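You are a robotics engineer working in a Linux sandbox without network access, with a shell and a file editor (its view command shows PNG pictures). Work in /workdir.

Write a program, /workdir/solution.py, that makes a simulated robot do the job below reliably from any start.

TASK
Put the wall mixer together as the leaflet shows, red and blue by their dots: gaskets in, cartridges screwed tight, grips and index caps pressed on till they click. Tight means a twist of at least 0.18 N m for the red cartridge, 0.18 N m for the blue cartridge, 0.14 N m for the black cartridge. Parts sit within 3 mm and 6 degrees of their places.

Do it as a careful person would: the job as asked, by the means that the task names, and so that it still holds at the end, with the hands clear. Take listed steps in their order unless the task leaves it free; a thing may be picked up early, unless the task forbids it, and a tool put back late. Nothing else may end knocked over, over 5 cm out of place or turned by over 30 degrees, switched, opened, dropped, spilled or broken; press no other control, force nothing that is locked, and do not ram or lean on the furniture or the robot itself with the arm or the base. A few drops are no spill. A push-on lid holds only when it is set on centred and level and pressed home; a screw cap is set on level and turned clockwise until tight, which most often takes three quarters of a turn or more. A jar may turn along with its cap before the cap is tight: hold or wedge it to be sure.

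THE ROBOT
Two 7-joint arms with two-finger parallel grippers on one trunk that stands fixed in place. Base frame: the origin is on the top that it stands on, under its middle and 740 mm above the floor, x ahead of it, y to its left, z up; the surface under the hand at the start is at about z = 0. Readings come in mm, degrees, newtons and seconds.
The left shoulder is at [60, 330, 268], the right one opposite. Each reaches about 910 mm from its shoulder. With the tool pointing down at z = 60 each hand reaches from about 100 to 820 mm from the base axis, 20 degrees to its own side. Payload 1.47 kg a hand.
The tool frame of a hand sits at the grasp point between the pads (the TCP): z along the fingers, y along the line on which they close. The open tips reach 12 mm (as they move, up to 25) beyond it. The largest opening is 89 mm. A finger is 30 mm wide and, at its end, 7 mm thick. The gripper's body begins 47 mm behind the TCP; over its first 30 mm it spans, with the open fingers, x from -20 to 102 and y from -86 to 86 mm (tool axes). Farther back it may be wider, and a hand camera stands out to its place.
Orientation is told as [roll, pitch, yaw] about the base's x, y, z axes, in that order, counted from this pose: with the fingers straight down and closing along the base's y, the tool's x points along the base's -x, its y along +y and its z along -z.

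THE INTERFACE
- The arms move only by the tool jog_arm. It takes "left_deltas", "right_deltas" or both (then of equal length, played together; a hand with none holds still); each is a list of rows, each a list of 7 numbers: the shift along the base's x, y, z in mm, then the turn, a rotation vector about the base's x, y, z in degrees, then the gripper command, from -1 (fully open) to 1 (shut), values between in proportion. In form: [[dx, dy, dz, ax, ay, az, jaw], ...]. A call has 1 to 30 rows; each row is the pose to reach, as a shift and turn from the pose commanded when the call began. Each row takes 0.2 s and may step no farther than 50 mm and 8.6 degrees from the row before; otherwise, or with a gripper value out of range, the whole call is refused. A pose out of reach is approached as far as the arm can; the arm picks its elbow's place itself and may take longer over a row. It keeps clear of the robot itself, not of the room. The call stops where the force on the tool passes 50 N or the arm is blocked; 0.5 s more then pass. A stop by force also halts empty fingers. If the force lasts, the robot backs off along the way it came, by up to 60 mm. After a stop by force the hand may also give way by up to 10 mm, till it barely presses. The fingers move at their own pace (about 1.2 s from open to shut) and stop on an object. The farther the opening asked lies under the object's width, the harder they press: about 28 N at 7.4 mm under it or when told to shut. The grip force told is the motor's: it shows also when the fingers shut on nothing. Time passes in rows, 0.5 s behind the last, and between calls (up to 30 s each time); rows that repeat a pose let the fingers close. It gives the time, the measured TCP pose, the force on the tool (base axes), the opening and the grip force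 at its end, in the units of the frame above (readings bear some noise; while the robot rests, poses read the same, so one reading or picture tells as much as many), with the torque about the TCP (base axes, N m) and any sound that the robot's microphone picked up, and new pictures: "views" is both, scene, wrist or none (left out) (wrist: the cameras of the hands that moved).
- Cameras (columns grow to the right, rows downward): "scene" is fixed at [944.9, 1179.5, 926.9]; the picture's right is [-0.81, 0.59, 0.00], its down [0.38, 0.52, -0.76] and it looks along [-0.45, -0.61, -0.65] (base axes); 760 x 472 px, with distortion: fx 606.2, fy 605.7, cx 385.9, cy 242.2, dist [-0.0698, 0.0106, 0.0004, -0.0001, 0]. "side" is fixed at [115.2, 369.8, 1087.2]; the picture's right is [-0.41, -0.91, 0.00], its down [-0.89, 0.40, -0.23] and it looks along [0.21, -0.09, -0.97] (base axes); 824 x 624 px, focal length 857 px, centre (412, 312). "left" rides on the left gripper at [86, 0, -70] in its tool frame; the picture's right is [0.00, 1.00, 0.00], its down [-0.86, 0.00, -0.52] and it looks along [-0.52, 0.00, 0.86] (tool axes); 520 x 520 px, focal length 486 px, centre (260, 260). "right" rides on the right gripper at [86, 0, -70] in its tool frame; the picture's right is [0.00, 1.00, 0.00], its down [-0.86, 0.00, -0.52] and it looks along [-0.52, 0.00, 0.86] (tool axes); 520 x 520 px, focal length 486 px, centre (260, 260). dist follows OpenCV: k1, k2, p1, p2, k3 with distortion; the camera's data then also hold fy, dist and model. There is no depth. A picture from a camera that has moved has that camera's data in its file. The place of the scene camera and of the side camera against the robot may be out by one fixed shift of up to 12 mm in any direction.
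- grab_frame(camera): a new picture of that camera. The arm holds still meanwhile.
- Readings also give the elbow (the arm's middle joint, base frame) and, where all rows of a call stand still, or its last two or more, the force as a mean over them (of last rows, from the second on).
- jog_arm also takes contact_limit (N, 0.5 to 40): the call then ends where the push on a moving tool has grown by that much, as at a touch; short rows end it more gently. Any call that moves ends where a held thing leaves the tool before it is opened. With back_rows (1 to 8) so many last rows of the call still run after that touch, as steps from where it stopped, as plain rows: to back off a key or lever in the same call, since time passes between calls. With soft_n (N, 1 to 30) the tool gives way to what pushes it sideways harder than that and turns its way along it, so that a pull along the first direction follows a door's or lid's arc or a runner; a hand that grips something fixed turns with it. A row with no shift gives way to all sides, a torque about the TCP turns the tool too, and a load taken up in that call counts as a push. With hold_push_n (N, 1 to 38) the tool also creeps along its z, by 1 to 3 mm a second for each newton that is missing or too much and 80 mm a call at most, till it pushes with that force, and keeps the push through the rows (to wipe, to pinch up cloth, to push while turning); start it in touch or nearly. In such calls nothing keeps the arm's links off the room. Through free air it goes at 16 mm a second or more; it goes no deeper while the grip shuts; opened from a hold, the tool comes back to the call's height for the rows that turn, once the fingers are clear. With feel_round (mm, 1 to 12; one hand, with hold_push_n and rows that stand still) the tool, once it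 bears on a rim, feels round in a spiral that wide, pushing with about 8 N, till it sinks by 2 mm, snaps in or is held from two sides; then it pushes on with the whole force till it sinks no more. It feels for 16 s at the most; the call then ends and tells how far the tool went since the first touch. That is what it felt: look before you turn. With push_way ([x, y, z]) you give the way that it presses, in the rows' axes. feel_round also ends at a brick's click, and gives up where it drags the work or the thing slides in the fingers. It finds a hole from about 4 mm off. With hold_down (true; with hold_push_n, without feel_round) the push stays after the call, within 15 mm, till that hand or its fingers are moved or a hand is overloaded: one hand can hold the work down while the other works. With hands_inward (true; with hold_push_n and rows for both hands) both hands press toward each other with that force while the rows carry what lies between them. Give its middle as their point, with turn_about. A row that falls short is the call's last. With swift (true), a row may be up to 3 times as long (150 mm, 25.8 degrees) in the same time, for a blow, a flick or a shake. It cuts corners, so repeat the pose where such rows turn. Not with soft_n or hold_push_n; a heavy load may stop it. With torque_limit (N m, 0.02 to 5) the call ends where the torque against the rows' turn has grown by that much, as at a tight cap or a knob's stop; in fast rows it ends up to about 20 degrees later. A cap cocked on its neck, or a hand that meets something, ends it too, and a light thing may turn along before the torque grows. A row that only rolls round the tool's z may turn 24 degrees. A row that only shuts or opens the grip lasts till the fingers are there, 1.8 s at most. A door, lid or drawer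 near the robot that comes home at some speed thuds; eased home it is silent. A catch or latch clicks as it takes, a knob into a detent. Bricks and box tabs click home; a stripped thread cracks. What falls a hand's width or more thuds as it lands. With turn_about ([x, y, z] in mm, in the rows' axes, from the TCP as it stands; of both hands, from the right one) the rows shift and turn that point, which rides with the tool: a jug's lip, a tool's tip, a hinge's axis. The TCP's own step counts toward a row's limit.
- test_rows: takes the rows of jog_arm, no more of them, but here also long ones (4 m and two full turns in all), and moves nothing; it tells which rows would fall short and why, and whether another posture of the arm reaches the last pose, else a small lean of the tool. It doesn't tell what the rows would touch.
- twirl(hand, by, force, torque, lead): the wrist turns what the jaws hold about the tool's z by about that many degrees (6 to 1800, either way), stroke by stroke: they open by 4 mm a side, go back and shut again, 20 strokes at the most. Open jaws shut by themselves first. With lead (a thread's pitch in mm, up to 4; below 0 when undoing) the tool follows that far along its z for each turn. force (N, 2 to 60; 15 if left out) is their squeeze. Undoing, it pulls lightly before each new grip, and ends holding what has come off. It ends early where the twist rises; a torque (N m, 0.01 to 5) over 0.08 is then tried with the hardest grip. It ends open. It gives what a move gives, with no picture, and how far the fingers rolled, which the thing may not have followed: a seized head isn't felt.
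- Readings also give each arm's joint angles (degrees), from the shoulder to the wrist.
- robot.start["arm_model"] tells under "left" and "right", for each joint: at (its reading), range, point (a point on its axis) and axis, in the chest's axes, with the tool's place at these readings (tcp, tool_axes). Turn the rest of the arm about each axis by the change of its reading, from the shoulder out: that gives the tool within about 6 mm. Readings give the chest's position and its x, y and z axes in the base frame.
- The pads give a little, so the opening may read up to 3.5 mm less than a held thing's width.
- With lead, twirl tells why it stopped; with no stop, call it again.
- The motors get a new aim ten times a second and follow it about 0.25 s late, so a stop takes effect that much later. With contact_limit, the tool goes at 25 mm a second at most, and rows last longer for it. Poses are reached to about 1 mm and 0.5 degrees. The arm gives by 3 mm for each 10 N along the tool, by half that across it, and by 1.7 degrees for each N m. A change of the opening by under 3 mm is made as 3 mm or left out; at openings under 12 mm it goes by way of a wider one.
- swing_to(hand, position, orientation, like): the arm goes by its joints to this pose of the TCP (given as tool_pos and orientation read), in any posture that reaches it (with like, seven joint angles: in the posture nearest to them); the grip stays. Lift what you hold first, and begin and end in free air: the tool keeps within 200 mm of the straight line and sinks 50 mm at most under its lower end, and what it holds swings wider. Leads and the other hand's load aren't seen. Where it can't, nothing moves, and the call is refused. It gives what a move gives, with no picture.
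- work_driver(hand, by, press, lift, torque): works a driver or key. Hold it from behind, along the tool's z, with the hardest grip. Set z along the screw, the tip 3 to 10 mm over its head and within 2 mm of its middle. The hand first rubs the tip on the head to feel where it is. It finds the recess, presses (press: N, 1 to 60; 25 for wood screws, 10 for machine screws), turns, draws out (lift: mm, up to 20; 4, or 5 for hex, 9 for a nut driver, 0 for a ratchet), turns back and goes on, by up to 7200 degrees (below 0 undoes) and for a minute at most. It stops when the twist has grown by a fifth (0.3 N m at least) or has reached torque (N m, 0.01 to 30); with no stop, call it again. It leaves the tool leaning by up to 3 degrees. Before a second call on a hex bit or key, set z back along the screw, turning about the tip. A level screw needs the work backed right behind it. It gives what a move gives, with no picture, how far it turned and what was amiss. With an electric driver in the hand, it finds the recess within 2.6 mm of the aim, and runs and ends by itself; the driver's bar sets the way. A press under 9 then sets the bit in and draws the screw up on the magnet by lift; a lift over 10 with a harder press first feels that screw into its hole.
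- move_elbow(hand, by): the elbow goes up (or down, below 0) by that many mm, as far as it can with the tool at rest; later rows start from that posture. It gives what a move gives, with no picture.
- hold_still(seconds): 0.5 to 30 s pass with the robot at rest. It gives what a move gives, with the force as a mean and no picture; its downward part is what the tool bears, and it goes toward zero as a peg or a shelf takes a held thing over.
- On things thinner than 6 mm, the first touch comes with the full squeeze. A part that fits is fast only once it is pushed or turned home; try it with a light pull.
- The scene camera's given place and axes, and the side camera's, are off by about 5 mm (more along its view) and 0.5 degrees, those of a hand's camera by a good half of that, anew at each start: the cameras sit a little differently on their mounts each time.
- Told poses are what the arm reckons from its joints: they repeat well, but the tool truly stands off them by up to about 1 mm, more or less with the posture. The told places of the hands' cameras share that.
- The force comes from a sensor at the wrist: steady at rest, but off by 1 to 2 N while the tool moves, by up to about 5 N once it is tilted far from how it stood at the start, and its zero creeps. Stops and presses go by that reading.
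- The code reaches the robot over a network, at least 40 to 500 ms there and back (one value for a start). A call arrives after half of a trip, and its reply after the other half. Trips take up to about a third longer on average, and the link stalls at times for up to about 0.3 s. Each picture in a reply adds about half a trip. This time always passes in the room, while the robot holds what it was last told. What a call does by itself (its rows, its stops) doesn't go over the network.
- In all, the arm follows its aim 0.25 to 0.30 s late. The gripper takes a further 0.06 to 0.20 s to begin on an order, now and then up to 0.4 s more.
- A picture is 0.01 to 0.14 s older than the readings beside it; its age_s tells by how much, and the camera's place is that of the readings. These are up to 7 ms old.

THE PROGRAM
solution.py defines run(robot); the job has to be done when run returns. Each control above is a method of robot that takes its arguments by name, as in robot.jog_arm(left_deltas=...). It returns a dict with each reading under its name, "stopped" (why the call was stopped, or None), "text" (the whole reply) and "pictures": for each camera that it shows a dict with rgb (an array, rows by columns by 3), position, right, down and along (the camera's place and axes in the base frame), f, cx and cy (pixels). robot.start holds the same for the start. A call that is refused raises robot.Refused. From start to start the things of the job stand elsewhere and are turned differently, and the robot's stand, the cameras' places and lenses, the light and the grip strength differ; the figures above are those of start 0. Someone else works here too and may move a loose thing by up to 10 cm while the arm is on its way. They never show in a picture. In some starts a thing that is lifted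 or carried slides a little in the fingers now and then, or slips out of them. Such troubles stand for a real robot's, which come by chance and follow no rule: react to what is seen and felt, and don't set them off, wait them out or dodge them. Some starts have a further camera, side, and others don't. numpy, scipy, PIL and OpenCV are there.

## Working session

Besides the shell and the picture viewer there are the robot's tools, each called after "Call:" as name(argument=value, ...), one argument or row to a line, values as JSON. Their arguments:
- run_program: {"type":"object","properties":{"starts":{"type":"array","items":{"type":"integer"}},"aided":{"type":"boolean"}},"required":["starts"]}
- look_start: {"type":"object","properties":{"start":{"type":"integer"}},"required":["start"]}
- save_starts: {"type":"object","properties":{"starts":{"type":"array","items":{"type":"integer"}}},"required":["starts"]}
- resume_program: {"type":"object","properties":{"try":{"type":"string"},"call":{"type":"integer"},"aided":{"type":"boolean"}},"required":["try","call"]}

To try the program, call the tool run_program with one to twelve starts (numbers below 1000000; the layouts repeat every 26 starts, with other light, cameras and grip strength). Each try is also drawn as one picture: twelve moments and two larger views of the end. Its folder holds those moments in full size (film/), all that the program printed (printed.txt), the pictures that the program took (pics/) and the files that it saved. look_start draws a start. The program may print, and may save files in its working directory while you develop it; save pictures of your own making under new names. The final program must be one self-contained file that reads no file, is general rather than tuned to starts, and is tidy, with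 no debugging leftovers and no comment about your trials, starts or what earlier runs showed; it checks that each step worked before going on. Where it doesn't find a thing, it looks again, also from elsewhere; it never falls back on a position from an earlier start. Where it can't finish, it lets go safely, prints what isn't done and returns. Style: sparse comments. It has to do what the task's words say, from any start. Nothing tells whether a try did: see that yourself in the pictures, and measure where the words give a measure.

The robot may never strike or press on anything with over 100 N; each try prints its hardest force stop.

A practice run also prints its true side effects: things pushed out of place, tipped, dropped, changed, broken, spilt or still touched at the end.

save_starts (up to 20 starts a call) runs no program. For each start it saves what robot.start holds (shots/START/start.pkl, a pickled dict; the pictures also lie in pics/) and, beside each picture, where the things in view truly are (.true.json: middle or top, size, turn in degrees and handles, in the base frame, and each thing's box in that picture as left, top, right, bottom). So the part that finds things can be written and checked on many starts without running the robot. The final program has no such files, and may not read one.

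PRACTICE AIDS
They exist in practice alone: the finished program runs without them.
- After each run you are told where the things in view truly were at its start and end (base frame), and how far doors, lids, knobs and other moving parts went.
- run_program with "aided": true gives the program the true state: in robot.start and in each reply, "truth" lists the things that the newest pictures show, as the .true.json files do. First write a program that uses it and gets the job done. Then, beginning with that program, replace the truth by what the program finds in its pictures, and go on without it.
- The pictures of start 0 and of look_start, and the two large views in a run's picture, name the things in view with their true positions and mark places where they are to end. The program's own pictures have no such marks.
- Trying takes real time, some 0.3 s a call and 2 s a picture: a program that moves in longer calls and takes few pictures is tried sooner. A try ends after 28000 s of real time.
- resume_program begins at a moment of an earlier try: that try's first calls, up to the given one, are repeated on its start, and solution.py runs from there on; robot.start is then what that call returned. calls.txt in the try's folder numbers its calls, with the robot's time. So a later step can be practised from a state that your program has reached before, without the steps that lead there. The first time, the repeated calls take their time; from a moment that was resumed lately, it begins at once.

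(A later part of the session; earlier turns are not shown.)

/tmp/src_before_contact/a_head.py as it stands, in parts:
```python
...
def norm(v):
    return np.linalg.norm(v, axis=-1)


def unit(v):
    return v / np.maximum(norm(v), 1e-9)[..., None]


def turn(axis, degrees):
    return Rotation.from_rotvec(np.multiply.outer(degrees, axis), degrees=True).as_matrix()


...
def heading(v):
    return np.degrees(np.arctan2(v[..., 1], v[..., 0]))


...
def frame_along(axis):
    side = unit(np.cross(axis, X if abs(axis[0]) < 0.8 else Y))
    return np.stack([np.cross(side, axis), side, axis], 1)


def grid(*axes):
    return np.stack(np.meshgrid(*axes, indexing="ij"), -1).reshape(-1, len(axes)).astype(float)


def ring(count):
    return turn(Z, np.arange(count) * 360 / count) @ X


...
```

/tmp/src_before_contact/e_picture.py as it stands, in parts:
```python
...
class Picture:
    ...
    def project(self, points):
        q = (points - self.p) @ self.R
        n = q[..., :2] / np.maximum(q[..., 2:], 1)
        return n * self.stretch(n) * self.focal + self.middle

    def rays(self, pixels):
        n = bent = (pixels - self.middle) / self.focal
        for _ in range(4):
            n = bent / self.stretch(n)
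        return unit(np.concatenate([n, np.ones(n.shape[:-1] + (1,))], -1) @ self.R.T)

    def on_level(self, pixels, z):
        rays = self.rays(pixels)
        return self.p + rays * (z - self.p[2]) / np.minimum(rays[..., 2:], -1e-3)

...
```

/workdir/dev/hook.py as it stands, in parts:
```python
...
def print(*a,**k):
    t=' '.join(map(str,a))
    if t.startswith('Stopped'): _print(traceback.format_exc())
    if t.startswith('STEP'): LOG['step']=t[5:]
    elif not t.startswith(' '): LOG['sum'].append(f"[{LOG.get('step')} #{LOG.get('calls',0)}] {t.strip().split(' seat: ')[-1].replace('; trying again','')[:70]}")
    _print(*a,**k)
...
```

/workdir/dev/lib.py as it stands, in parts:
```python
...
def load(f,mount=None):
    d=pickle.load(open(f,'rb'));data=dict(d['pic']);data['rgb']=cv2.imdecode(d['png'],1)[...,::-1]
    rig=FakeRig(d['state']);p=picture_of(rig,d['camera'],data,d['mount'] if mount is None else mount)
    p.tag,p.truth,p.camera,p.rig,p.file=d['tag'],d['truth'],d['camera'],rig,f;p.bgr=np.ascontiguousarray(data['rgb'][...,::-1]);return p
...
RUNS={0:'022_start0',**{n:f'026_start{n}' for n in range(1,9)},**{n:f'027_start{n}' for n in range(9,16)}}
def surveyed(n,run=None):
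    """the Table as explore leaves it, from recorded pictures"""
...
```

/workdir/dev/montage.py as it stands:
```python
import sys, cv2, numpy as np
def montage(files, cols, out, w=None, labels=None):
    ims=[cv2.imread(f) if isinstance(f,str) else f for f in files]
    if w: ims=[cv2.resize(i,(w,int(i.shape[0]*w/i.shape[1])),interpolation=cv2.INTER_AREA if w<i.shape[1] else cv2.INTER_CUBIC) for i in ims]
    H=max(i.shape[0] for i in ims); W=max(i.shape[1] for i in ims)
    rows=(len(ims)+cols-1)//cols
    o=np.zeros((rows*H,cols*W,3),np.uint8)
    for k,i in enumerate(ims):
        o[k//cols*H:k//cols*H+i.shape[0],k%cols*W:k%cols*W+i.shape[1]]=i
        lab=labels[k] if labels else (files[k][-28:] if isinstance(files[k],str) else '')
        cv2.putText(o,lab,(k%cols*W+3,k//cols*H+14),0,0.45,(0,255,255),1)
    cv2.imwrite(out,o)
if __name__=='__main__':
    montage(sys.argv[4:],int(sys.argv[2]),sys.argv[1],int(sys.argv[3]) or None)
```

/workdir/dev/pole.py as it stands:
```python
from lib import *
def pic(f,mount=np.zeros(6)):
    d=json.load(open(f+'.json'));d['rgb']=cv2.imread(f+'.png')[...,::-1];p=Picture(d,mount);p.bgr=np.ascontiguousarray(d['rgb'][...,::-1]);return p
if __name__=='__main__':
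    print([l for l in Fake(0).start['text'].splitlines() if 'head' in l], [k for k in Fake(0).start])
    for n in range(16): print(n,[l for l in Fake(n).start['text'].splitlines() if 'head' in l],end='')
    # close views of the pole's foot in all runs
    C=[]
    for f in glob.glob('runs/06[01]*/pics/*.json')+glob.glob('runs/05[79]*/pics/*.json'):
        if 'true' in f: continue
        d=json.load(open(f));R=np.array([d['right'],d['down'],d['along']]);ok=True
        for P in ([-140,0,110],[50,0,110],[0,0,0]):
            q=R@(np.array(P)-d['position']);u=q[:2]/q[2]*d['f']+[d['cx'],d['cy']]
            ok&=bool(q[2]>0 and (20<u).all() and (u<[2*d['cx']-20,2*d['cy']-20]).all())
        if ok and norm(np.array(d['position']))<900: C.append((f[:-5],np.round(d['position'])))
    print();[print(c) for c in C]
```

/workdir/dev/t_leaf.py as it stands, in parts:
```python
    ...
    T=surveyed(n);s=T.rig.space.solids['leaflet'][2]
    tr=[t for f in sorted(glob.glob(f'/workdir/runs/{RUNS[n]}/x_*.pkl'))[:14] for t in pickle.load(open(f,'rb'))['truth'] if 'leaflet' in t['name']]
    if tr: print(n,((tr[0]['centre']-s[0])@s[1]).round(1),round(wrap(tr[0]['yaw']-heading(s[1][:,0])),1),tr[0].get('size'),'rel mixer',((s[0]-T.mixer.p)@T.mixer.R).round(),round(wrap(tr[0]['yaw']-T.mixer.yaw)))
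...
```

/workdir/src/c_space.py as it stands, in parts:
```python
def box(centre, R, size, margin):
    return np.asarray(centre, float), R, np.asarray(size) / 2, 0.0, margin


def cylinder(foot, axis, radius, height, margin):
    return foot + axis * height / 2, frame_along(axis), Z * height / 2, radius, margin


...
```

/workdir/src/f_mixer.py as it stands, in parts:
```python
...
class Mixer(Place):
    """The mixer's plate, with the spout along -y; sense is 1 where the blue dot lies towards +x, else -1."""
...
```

View /workdir/tmp/m.png

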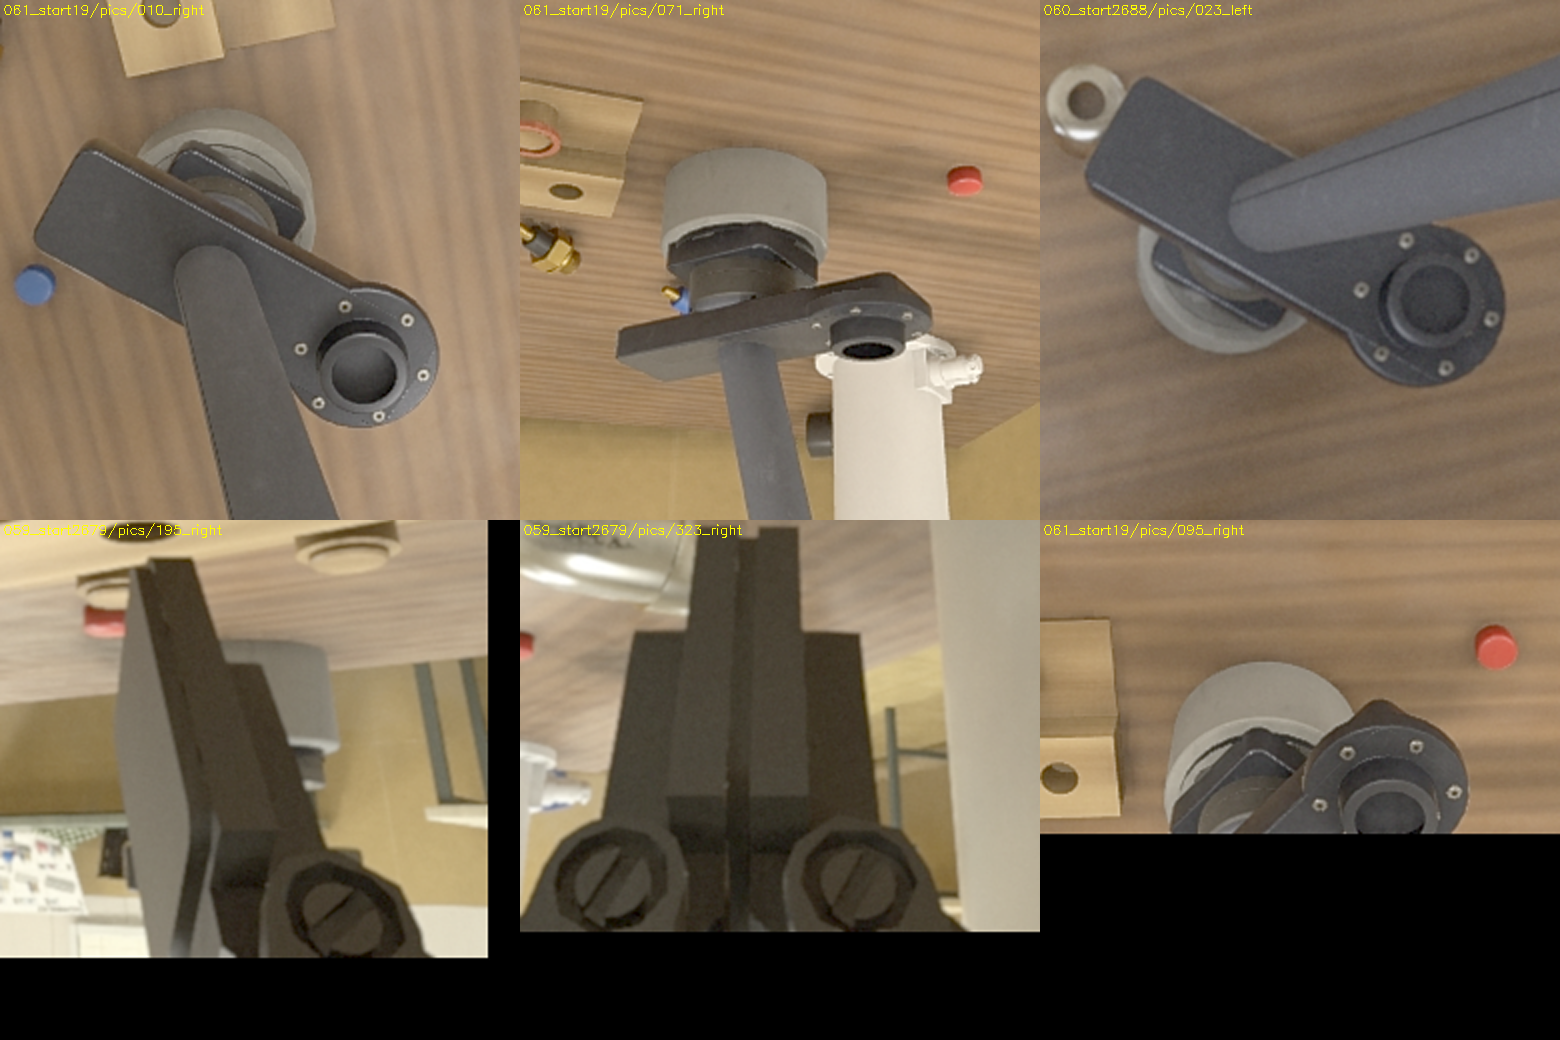

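```bash
cd /workdir && cat > dev/pole3.py <<'E'
from pole import *
A,B,C,D=[pic(f) for f in ['runs/061_start19/pics/010_right','runs/061_start19/pics/071_right','runs/060_start2688/pics/023_left','runs/061_start19/pics/095_right']]
off={A:(123,184),B:(125,170),C:(223,38),D:(141,363)}
def tri(name,*obs):
    N=[];b=[]
    for p,px in obs:
        r=p.rays(np.array(off[p])+np.array(px)/2-.5);n=frame_along(r)[:,:2].T;N.append(n);b.append(n@p.p)
    x,res,*_=np.linalg.lstsq(np.vstack(N),np.concatenate(b),None);print(name,x,np.sqrt(res))
tri('boss',(A,(362,372)),(B,(348,348)),(C,(395,298)))
tri('corner-y',(A,(88,146)),(B,(97,356)))
tri('corner+y',(A,(33,240)),(B,(145,380)))
tri('screw1',(A,(300,349)),(B,(297,326)))
tri('screw2',(A,(345,306)),(B,(297,326)))
tri('screw3',(A,(407,320)),(B,(336,311)))
tri('screw4',(A,(423,375)),(B,(387,316)))
for z in (110,120,130):
  print(z,[A.on_level(np.array(off[A])+np.array(px)/2,z)[:2] for px in [(88,146),(33,240),(438,358),(370,284),(360,428),(212,246),(174,275)]])
E
./py dev/pole3.py
```

```text
boss [-81.28   0.99 120.42] [1.12]
corner-y [ 67.28 -25.99 107.4 ] [1.46]
corner+y [ 68.84  22.86 108.44] [1.3]
screw1 [-53.07   7.7  103.7 ] [7.35]
screw2 [-62.03 -19.02 111.16] [0.43]
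screw3 [-89.   -26.76 110.69] [0.24]
screw4 [-108.97   -7.94  111.18] [0.09]
110 [array([ 67.35, -27.49]), array([68.85, 21.61]), array([-111.45,  -17.65]), array([-66.76, -32.95]), array([-99.77,  29.7 ]), array([  1.11, -14.22]), array([8.87, 5.75])]
120 [array([ 67.02, -30.94]), array([68.48, 16.9 ]), array([-107.18,  -21.35]), array([-63.65, -36.25]), array([-95.81,  24.78]), array([  2.48, -18.01]), array([10.04,  1.44])]
130 [array([ 66.69, -34.38]), array([68.11, 12.19]), array([-102.91,  -25.06]), array([-60.53, -39.56]), array([-91.84,  19.86]), array([  3.86, -21.8 ]), array([11.22, -2.86])]
```

```bash
cd /workdir && cp -r src src_v1 && cat > dev/pole2.py <<'E'
from pole import *
fs=['runs/061_start19/pics/010_right','runs/061_start19/pics/071_right','runs/060_start2688/pics/023_left','runs/061_start19/pics/000_side','runs/061_start19/pics/000_scene','start0/pics/000_scene']
solids=[cylinder(0*Z,Z,49,52,0),cylinder(0*Z,Z,36,90,0),box([-5,0,98],np.eye(3),[150,54,26],0),cylinder(np.array([-81.,0,85]),Z,36,37,0),cylinder(np.array([-15.0, 0, 90]), unit(Z - X / 4), 22, 900, 15)]
ims=[]
for f in fs:
    p=pic(f);im=np.uint8(255*(p.bgr/255.)**0.55)
    for centre,R,h,r,_ in solids:
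        pts=(grid([-h[0],h[0]],[-h[1],h[1]],np.linspace(-h[2],h[2],30))[:,None]+r*ring(36)).reshape(-1,3)@R.T+centre
        pts=pts[(pts-p.p)@p.R[:,2]>60]
        cv2.polylines(im,[cv2.convexHull(np.int32(p.project(pts)+.5))],True,(0,255,0),1)
    ims.append(im)
montage(ims,3,'tmp/m.png',520,[f[5:] for f in fs])
E
./py dev/pole2.py
```

```text
(no output)
```

View /workdir/tmp/m.png

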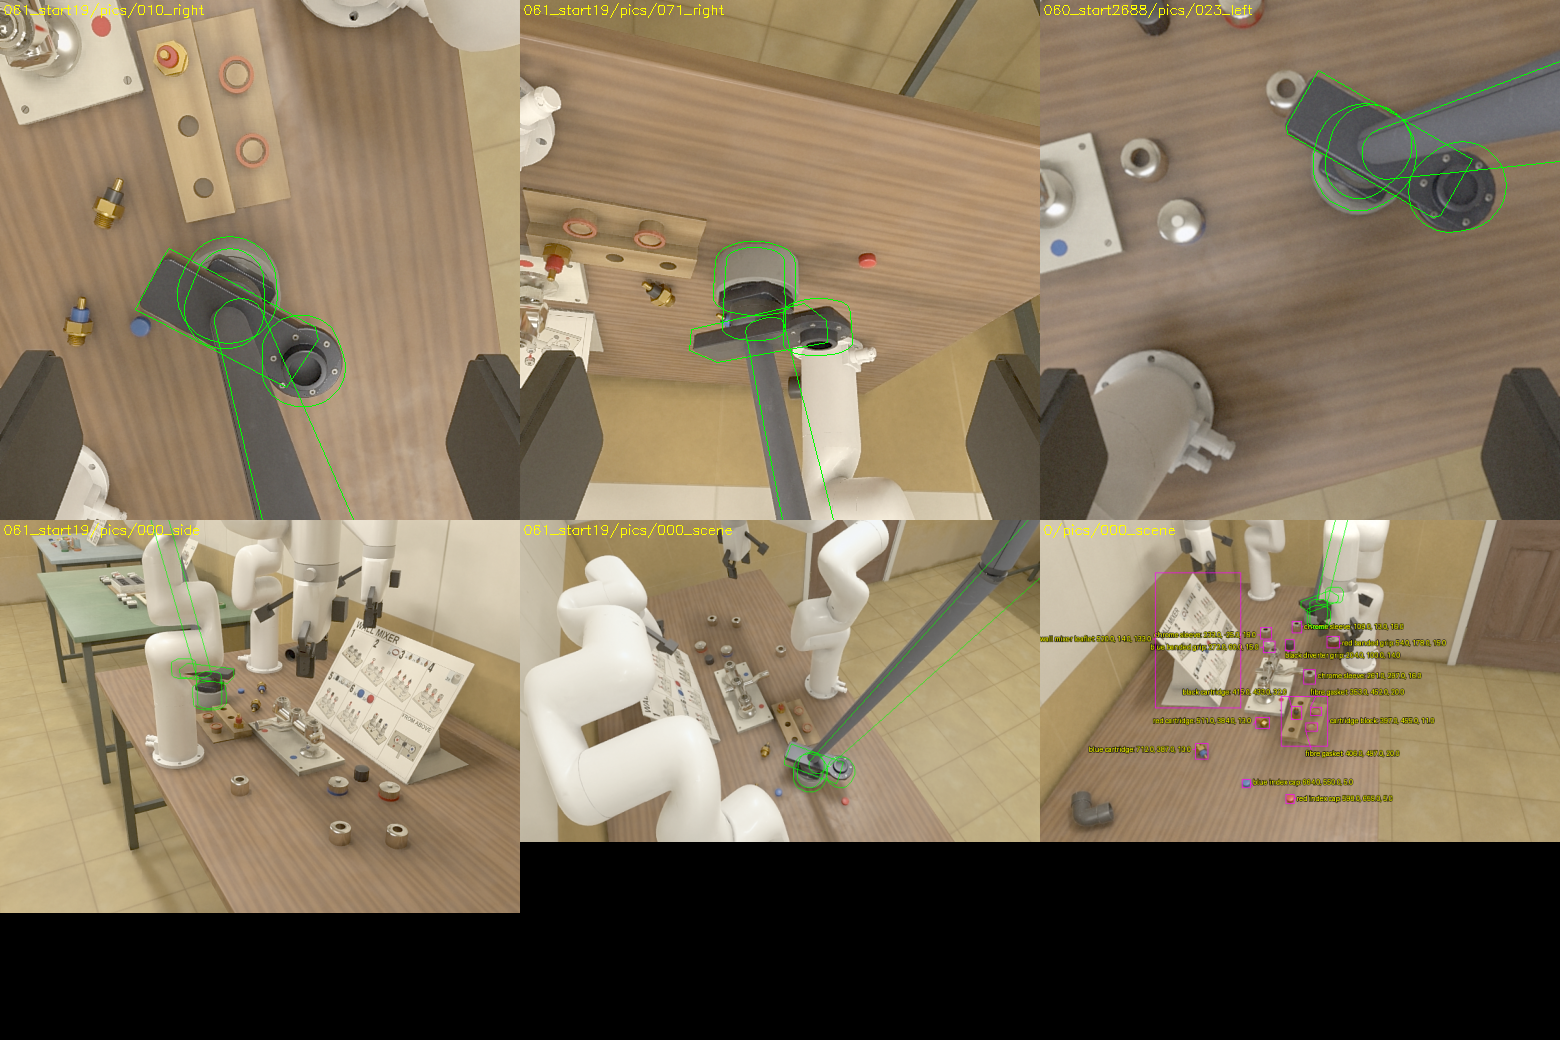

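```bash
cd /workdir && cat dev/t_kin.py; ls dev shots
```

```text
"""kinematic stress test: displaced / tumbled parts"""
from lib import *
import lib
mode,seed,count=sys.argv[1],int(sys.argv[2]),int(sys.argv[3]);only=[int(a) for a in sys.argv[4:]]
def kin(rig,A):
    def call(control,**k):
        if control=='swing_to':
            goto(rig,k['hand'],np.array(k['like']));return {'stopped':None}
        hand='left' if 'left_deltas' in k else 'right';p0,R0=rig.aim[hand];q=rig.joints(hand);stop=None
        rows=k[hand+'_deltas']
        for row in rows:
            p,R=p0+row[:3],Rotation.from_rotvec(row[3:6],degrees=True).as_matrix()@R0
            (q,),(ok,)=rig.arms[hand].solve(p,R,[q],8)
            if 'contact_limit' in k and row[2]<0:
                low=p[2]+lowest(R,rig.width(hand))
                if A.part: low=min(low,(p+R@A.centre)[2]-A.part.depth_below(R@A.axis))
                if low<(0 if A.part else A.table.level(A.target.centre)): stop='touch';break
        w=rig.opening[hand];names=[sys._getframe(i).f_code.co_name for i in range(1,5)]
        goto(rig,hand,q)
        if 'jaws' in names: rig.now[hand+'_grip_width']=w+14*('take' in names)
        return {'stopped':stop}
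    rig.call=call
def trial(i):
    rng=np.random.default_rng([seed,i]);n=int(rng.integers(16));T=surveyed(n);rig=T.rig;A=Assembly(T);kin(rig,A)
    for h in HANDS: goto(rig,h,rig.rest[h].q)
    k=int(rng.integers(2 if mode=='move' else 0,13));form,colour=STEPS[k];log=[]
    for f,c in STEPS[:k]:
        p=A.choose(f,c);p.fitted=c;T.put(p,T.mixer.seat(c,LEVELS[f][2]+p.length/2))
    part=A.target=A.choose(form,colour)
    if part.centre is None: return
    c0=part.centre
    for _ in range(200):
        a=part.axis
        if mode!='move' or c0[2]>25:
            a=turn(Z,rng.uniform(0,360))@X if form=='cartridge' or (form!='gasket' and rng.random()<0.5) else Z*(1 if form=='gasket' else rng.choice([1,-1]))
        base=c0 if mode=='move' else c0+(T.mixer.p-c0)*rng.random()
        c,a=part.resting(base+turn(Z,rng.uniform(0,360))@X*rng.uniform(40,100),a)
        if a[2]<-0.9: a=-Z;c[2]=part.length/2
        pts=c+np.outer([-1,0,1],a)*(part.length/2-8)*(abs(a[2])<.5)
        if rig.space.distance(pts,[part,'guards']).min()>part.radius+(8 if mode=='move' else -1) and (c-T.mixer.p)@T.mixer.R[:,1]>-330: break
    if mode=='roll':
        if form=='gasket': return
        true=[(*s[:4],0) for s in rig.space.but([part,'guards','mixer'])];hit=False
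        for _ in range(200):
            way=turn(Z,rng.uniform(0,360))@X
            a=turn(Z,90+rng.normal(0,35))@way*rng.choice([1,-1]) if form=='cartridge' or rng.random()<0.7 else Z*rng.choice([1,-1])
            for far in np.arange(60,rng.uniform(100,320),2):
                c1,a1=part.resting(T.mixer.seat(colour,0)+way*far,a)
                if a1[2]<-0.9: a1=-Z;c1[2]=part.length/2
                pts=c1+np.outer(part.heights,a1)[:,None]+part.radii[:,None,None]*(ring(12)@frame_along(a1).T)
                hit=min(distance_to(s,pts).min() for s in true)<1.5
                if hit: break
            if hit and min(distance_to((*s[:4],0),pts).min() for s in T.mixer.solids())>0.1 and far>62: c,a=c1,a1;break
        near=min((k for k in rig.space.solids if k not in(part,'guards','mixer') and rig.space.solids[k]),key=lambda k:min(distance_to((*s[:4],0),pts).min() for s in rig.space.solids[k]));log.append(getattr(near,'form',near)[:7])
    T.put(part,c,a,GUESSED)
    if 'M' in os.environ: rig.space.solids['leaflet']=[(*s[:4],min(s[4],float(os.environ['M']))) for s in rig.space.solids['leaflet']]
    T.calibrate=lambda h:None;T.confirm=lambda *a:True;T.eyes.snap=lambda h:True;A.check_hold=lambda look=False:None
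    A.pinch_lightly=lambda w:rig.now.update({A.hand+'_grip_width':w})
    def seek(part):
        hands=sorted(T.hands,key=lambda hand:norm(rig.arms[hand].shoulder-part.centre)>750)
        got=sum(bool(T.eyes.look(hands[:1],part.centre,200,0,yaw,[part,'block'])) for yaw in T.mixer.yaw+np.array([90,210,330]))
        log.append(f'look{got}')
        if not got: raise Lost('no view')
        lying=abs(part.axis[2])<.5;T.put(part,part.centre+lying*at_height(4*part.axis+rng.normal(0,1,3),0),unit(part.axis-lying*rng.uniform(0,.05)*Z),EXAMINED)
    T.seek=seek
    def place(part,colour):
        if not rig.carry_to(A.seat_stances(A.hand,part,colour,A.centre)): raise Failed('no way to the seat')
        A.let_go()
    A.place=place;A.fasten=lambda *a:None
    take=A.take;A.take=lambda part,pu,g:(log.append(A.hand[0]+NAMES[id(pu)]),take(part,pu,g))
    nudge=A.nudge;A.nudge=lambda part:(log.append('nudge'),nudge(part))[1]
    lib.print=lambda *a:a[0]!='STEP' and log.append(a[0].split(': ')[1][:40])
    if only:
        route=rig.route
        def r2(hand,goal,skip):
            w=route(hand,goal,skip);sys.stdout.write(f"route {rig.joints(hand).round()} -> {goal.round()} gap {rig.clearance(hand,np.array([rig.joints(hand),goal]),rig.shape(hand),skip,False)} load {len(rig.load[hand])} {w and len(w)}\n");return w
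        rig.route=r2
    t=time.time();res='ok'
    try: A.install(form,colour)
    except Lost as e: res='LOST '+str(e)
    for h in HANDS:
        rig.park(h)
        if res=='ok' and np.abs(rig.joints(h)-rig.rest[h].q).max()>3: res='UNPARKED'
    if res!='ok' or len(log)>6 or only or any(len(l)>8 for l in log): print(i,'L',n,part.name,c.round(),((c-T.mixer.p)@T.mixer.R).round(),a.round(1),res,log[:12],'%.0fs'%(time.time()-t),flush=True)
    if mode=='roll': STAT[log[0],res=='ok']+=1
    return res=='ok'
STAT=collections.Counter()
r=[trial(i) for i in only or range(count)];print(mode,'ok',r.count(True),'bad',r.count(False),sorted(STAT.items()))
dev:
arm.py
cal.py
crop.py
drops.py
e1.py
e10.py
e11.py
e12.py
e13.py
e14.py
e15.py
e16.py
e17.py
e18.py
e19.py
e2.py
e20.py
e21.py
e22.py
e23.py
e3.py
e30.py
e31.py
e32.py
e33.py
e4.py
e40.py
e5.py
e6.py
e7.py
e8.py
e9.py
ed.py
gask.py
holds.py
hook.py
layout.py
lib.py
mixdraw.py
mixpics.py
mkresume.py
mont.py
montage.py
near.py
pics.py
pinch.py
pole.py
pole2.py
pole3.py
resume.py
show
swings.py
t_block.py
t_bore0.py
t_bore1.py
t_brown.py
t_brown2.py
t_brown3.py
t_cal.py
t_cal2.py
t_close.py
t_cls.py
t_contact.py
t_contact2.py
t_fence.py
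t_fence2.py
t_kin.py
t_leaf.py
t_leaf2.py
t_leaf3.py
t_mounts.py
t_nudge.py
t_one.py
t_plan.py
t_probe.py
t_roll.py
t_seat.py
t_stock.py
t_stray.py
t_survey.py
t_things.py
t_tmp.py
t_tumble.py
t_why.py
track.py
vis0.py
xlib.py

shots:
0
1
10
11
12
13
14
15
2
2600
2601
2602
2603
2604
2605
2606
2607
2608
2609
2610
2611
2612
2613
2614
2615
2626
2627
2628
2629
2630
2631
2632
2633
2634
2635
2636
2637
2638
2639
2640
2641
2652
2653
2654
2655
2656
2657
2658
2659
2660
2661
2662
2663
2664
2665
2666
2667
2678
2679
2680
2681
2682
2683
2684
2685
2686
2687
2688
3
4
5
53
6
7
8
9
```

Call:
save_starts(
  starts=[16,17,18,19,20,21,22,23],
)

```text
shots/16: start.pkl, pics/000_scene.true.json, pics/000_right.true.json, pics/000_left.true.json, pics/000_side.true.json
shots/17: start.pkl, pics/000_scene.true.json, pics/000_right.true.json, pics/000_left.true.json, pics/000_side.true.json
shots/18: start.pkl, pics/000_scene.true.json, pics/000_right.true.json, pics/000_left.true.json, pics/000_side.true.json
shots/19: start.pkl, pics/000_scene.true.json, pics/000_right.true.json, pics/000_left.true.json, pics/000_side.true.json
shots/20: start.pkl, pics/000_scene.true.json, pics/000_right.true.json, pics/000_left.true.json, pics/000_side.true.json
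shots/21: start.pkl, pics/000_scene.true.json, pics/000_right.true.json, pics/000_left.true.json, pics/000_side.true.json
shots/22: start.pkl, pics/000_scene.true.json, pics/000_right.true.json, pics/000_left.true.json, pics/000_side.true.json
shots/23: start.pkl, pics/000_scene.true.json, pics/000_right.true.json, pics/000_left.true.json, pics/000_side.true.json
```

```bash
cd /workdir && cat dev/layout.py; cat > dev/layouts.py <<'E'
"""table of layouts: mixer pose and all things in the mixer's frame"""
from lib import *
out={}
SEATS={16:((444,303),(334,192)),17:((409,267),(298.5,157)),18:((444,303),(334,192)),19:((263,-122),(373,-232)),20:((444,373),(334,263)),21:((444,-373),(334,-263)),22:((444,303),(334,192)),23:((300,-272),(300,-428))}
for n in range(24):
    things={}
    def add(L):
        for t in L:
            if not any(t['name']==u['name'] and norm(np.subtract(t['centre'],u['centre']))<8 for u in things.values()): things[len(things)]=t
    for f in glob.glob(f'shots/{n}/pics/*.true.json'):
        d=json.load(open(f));add(d if isinstance(d,list) else d['things'])
    if n<16:
        T=surveyed(n);m=T.mixer
        for f in sorted(glob.glob(f'runs/{RUNS[n]}/x_*.pkl'))[:12]: add(pickle.load(open(f,'rb'))['truth'])
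    else:
        r,b=np.array(SEATS[n],float);yaw=heading(b-r);m=Mixer(*((r+b)/2-(turn(Z,yaw)@Y*8.5)[:2]),yaw)
    out[n]=((*m.p[:2],m.yaw),list(things.values()))
    loc=lambda t:((t['centre']-m.p)@m.R)[:2].round().astype(int).tolist()
    print(n,m.p[:2].round(),round(m.yaw),len(things),'pole',loc({'centre':0*Z}),*[f"{t['name'].split()[-1][:4]}{loc(t)}" for t in things.values() if t['name'].split()[-1] in('cap','block','leaflet','elbow')])
pickle.dump(out,open('tmp/layouts.pkl','wb'))
R=collections.defaultdict(list)
for n,(m,L) in out.items():
    m=Mixer(*m)
    for t in L: R[t['name'].split()[-1]].append([*((t['centre']-m.p)@m.R)[:2],norm(np.array(t['centre'][:2])),min(norm(np.array(t['centre'][:2])-[60,s*330]) for s in(1,-1))])
for k,v in R.items(): print(k,len(v),np.min(v,0).round(),np.max(v,0).round())
E
./py dev/layouts.py
```

```text
import json,glob,pickle,cv2,numpy as np,sys
sys.path.insert(0,'dev')
from montage import montage
def things(s):
    T={}
    for f in glob.glob(f'shots/{s}/pics/*.true.json'):
        for t in json.load(open(f))['things']:
            T[(t['name'],tuple(t.get('centre',t.get('top',[]))))]=t
    return list(T.values())
if __name__=='__main__':
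    ims=[]
    S=[int(a) for a in sys.argv[1:]]
    for s in S:
        d=pickle.load(open(f'shots/{s}/start.pkl','rb'))
        im=np.full((260,440,3),60,np.uint8)
        P=lambda x,y:(int(220-y/4),int(230-x/4))
        for y in(330,-330): 
            cv2.circle(im,P(60,y),16,(255,255,255),1); cv2.circle(im,P(60,y),50,(90,90,90),1);cv2.circle(im,P(60,y),175,(90,90,90),1)
        cv2.circle(im,P(0,0),10,(255,255,255),1)
        T=things(s)
        for t in T:
            n=t['name'];c=(0,0,255) if 'red' in n else (255,100,0) if 'blue' in n else (0,0,0) if 'black' in n else (200,200,200)
            x,y,_=t['centre'];a=np.radians(t['yaw']);sx,sy,_=t['size']
            if 'cartridge' in n and t['tilt']>45: sx=52
            u=np.array([np.cos(a),np.sin(a)]);v=np.array([-u[1],u[0]])
            if 'grip' in n or 'sleeve' in n or 'cap' in n or 'gasket' in n: cv2.circle(im,P(x,y),int(sx/8),c,-1 if 'grip' in n else 1)
            else: cv2.polylines(im,[np.array([P(*(np.array([x,y])+i*u*sx/2+j*v*sy/2)) for i,j in((1,1),(1,-1),(-1,-1),(-1,1))])],True,c,1)
        for h in('left','right'): cv2.drawMarker(im,P(*d[h+'_tool_pos'][:2]),(0,255,0),0,8)
        ims.append(im)
        print(s,len(T),sorted(set(t['name'] for t in T if not any(k in t['name'] for k in('grip','sleeve','cap','gasket','cartridge')))), [(t['tilt']) for t in T if t['tilt']])
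    montage(ims,4,'tmp/m.png',labels=[str(s) for s in S])
0 [383. 254.] -135 15 pole [450, -91] cap[-438, -135] cap[-408, -11] leaf[72, 266] bloc[-152, -133]
1 [ 293. -350.] -90 16 pole [-351, -292] cap[-346, -161] cap[-330, 82] leaf[77, 277] bloc[-262, -54] elbo[-559, 349]
2 [ 395. -312.] 135 15 pole [499, 58] cap[-341, -104] cap[-411, 26] leaf[-121, 231] bloc[-136, -179]
3 [ 291. -349.] -90 15 pole [-350, -290] cap[-379, 24] cap[-329, 62] bloc[-206, -126] leaf[44, 226]
4 [312. 253.] -135 15 pole [400, -41] cap[-360, -214] cap[-447, 133] leaf[-104, 287] bloc[-177, -180]
5 [383. 254.] -135 15 pole [450, -91] cap[-327, 34] cap[-415, 128] leaf[26, 291] bloc[-281, -112]
6 [ 292. -350.] -90 15 pole [-351, -291] cap[-352, 20] cap[-396, -110] bloc[-203, -115] leaf[81, 282]
7 [384. 324.] -135 15 pole [501, -43] cap[-467, -116] cap[-416, -7] bloc[-290, -138] leaf[-67, 268]
8 [419. 290.] -135 15 pole [501, -92] cap[-374, -242] cap[-430, -17] bloc[-280, -78] leaf[-70, 298]
9 [ 291. -350.] -90 15 pole [-350, -292] cap[-268, -267] cap[-349, -54] bloc[-176, -152] leaf[136, 266]
10 [312. 254.] -135 15 pole [400, -41] cap[-452, -227] cap[-436, -97] leaf[-77, 264] bloc[-276, -139]
11 [383. 253.] -135 15 pole [450, -92] cap[-492, -83] cap[-409, -16] bloc[-241, -85] leaf[-8, 285]
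12 [383. 253.] -135 15 pole [450, -91] cap[-417, -165] cap[-329, 29] leaf[59, 242] bloc[-265, -145]
13 [ 292. -350.] -90 15 pole [-350, -291] cap[-354, -42] cap[-331, 161] bloc[-206, -153] leaf[33, 241]
14 [418. 289.] -135 15 pole [500, -92] cap[-504, -9] cap[-271, 123] leaf[-31, 284] bloc[-267, -135]
15 [383. 254.] -135 15 pole [450, -91] cap[-457, -52] cap[-351, 111] leaf[65, 276] bloc[-220, -112]
16 [383. 253.] -135 15 pole [450, -94] cap[-356, -69] cap[-331, -17] bloc[-202, -185] leaf[31, 289]
17 [348. 218.] -135 15 pole [400, -91] cap[-309, -208] cap[-388, -47] bloc[-262, -54] leaf[-104, 262]
18 [383. 253.] -135 15 pole [450, -94] cap[-335, 57] cap[-441, -96] bloc[-175, -135] leaf[-82, 289]
19 [ 312. -183.] -45 14 pole [-350, -91] cap[-474, -143] cap[-372, 20] leaf[65, 226]
20 [383. 324.] -135 15 pole [500, -42] cap[-418, 16] cap[-392, 104] leaf[67, 204] bloc[-262, -134]
21 [ 395. -312.] 135 15 pole [500, 59] cap[-486, -90] cap[-503, 3] leaf[-102, 256] bloc[-264, -124]
22 [383. 253.] -135 15 pole [450, -94] cap[-455, -42] cap[-278, 160] leaf[1, 267] bloc[-265, -161]
23 [ 292. -350.] -90 14 pole [-350, -291] cap[-444, 1] cap[-364, 22] bloc[-286, -150]
gasket 48 [-326. -216.  126.  135.] [-96. -80. 828. 652.]
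sleeve 72 [ -79. -306.  105.   96.] [425. 145. 791. 568.]
cartridge 72 [-419. -152.  150.  190.] [-89. 155. 880. 697.]
grip 72 [ 147. -179.   93.  113.] [436. 206. 847. 531.]
cap 48 [-504. -267.   85.  236.] [-268.  161. 1007.  788.]
leaflet 23 [-121.  204.  498.  326.] [136. 298. 739. 651.]
block 23 [-290. -185.  155.  175.] [-136.  -54.  796.  614.]
elbow 1 [-559.  349.  674.  592.] [-559.  349.  674.  592.]
```

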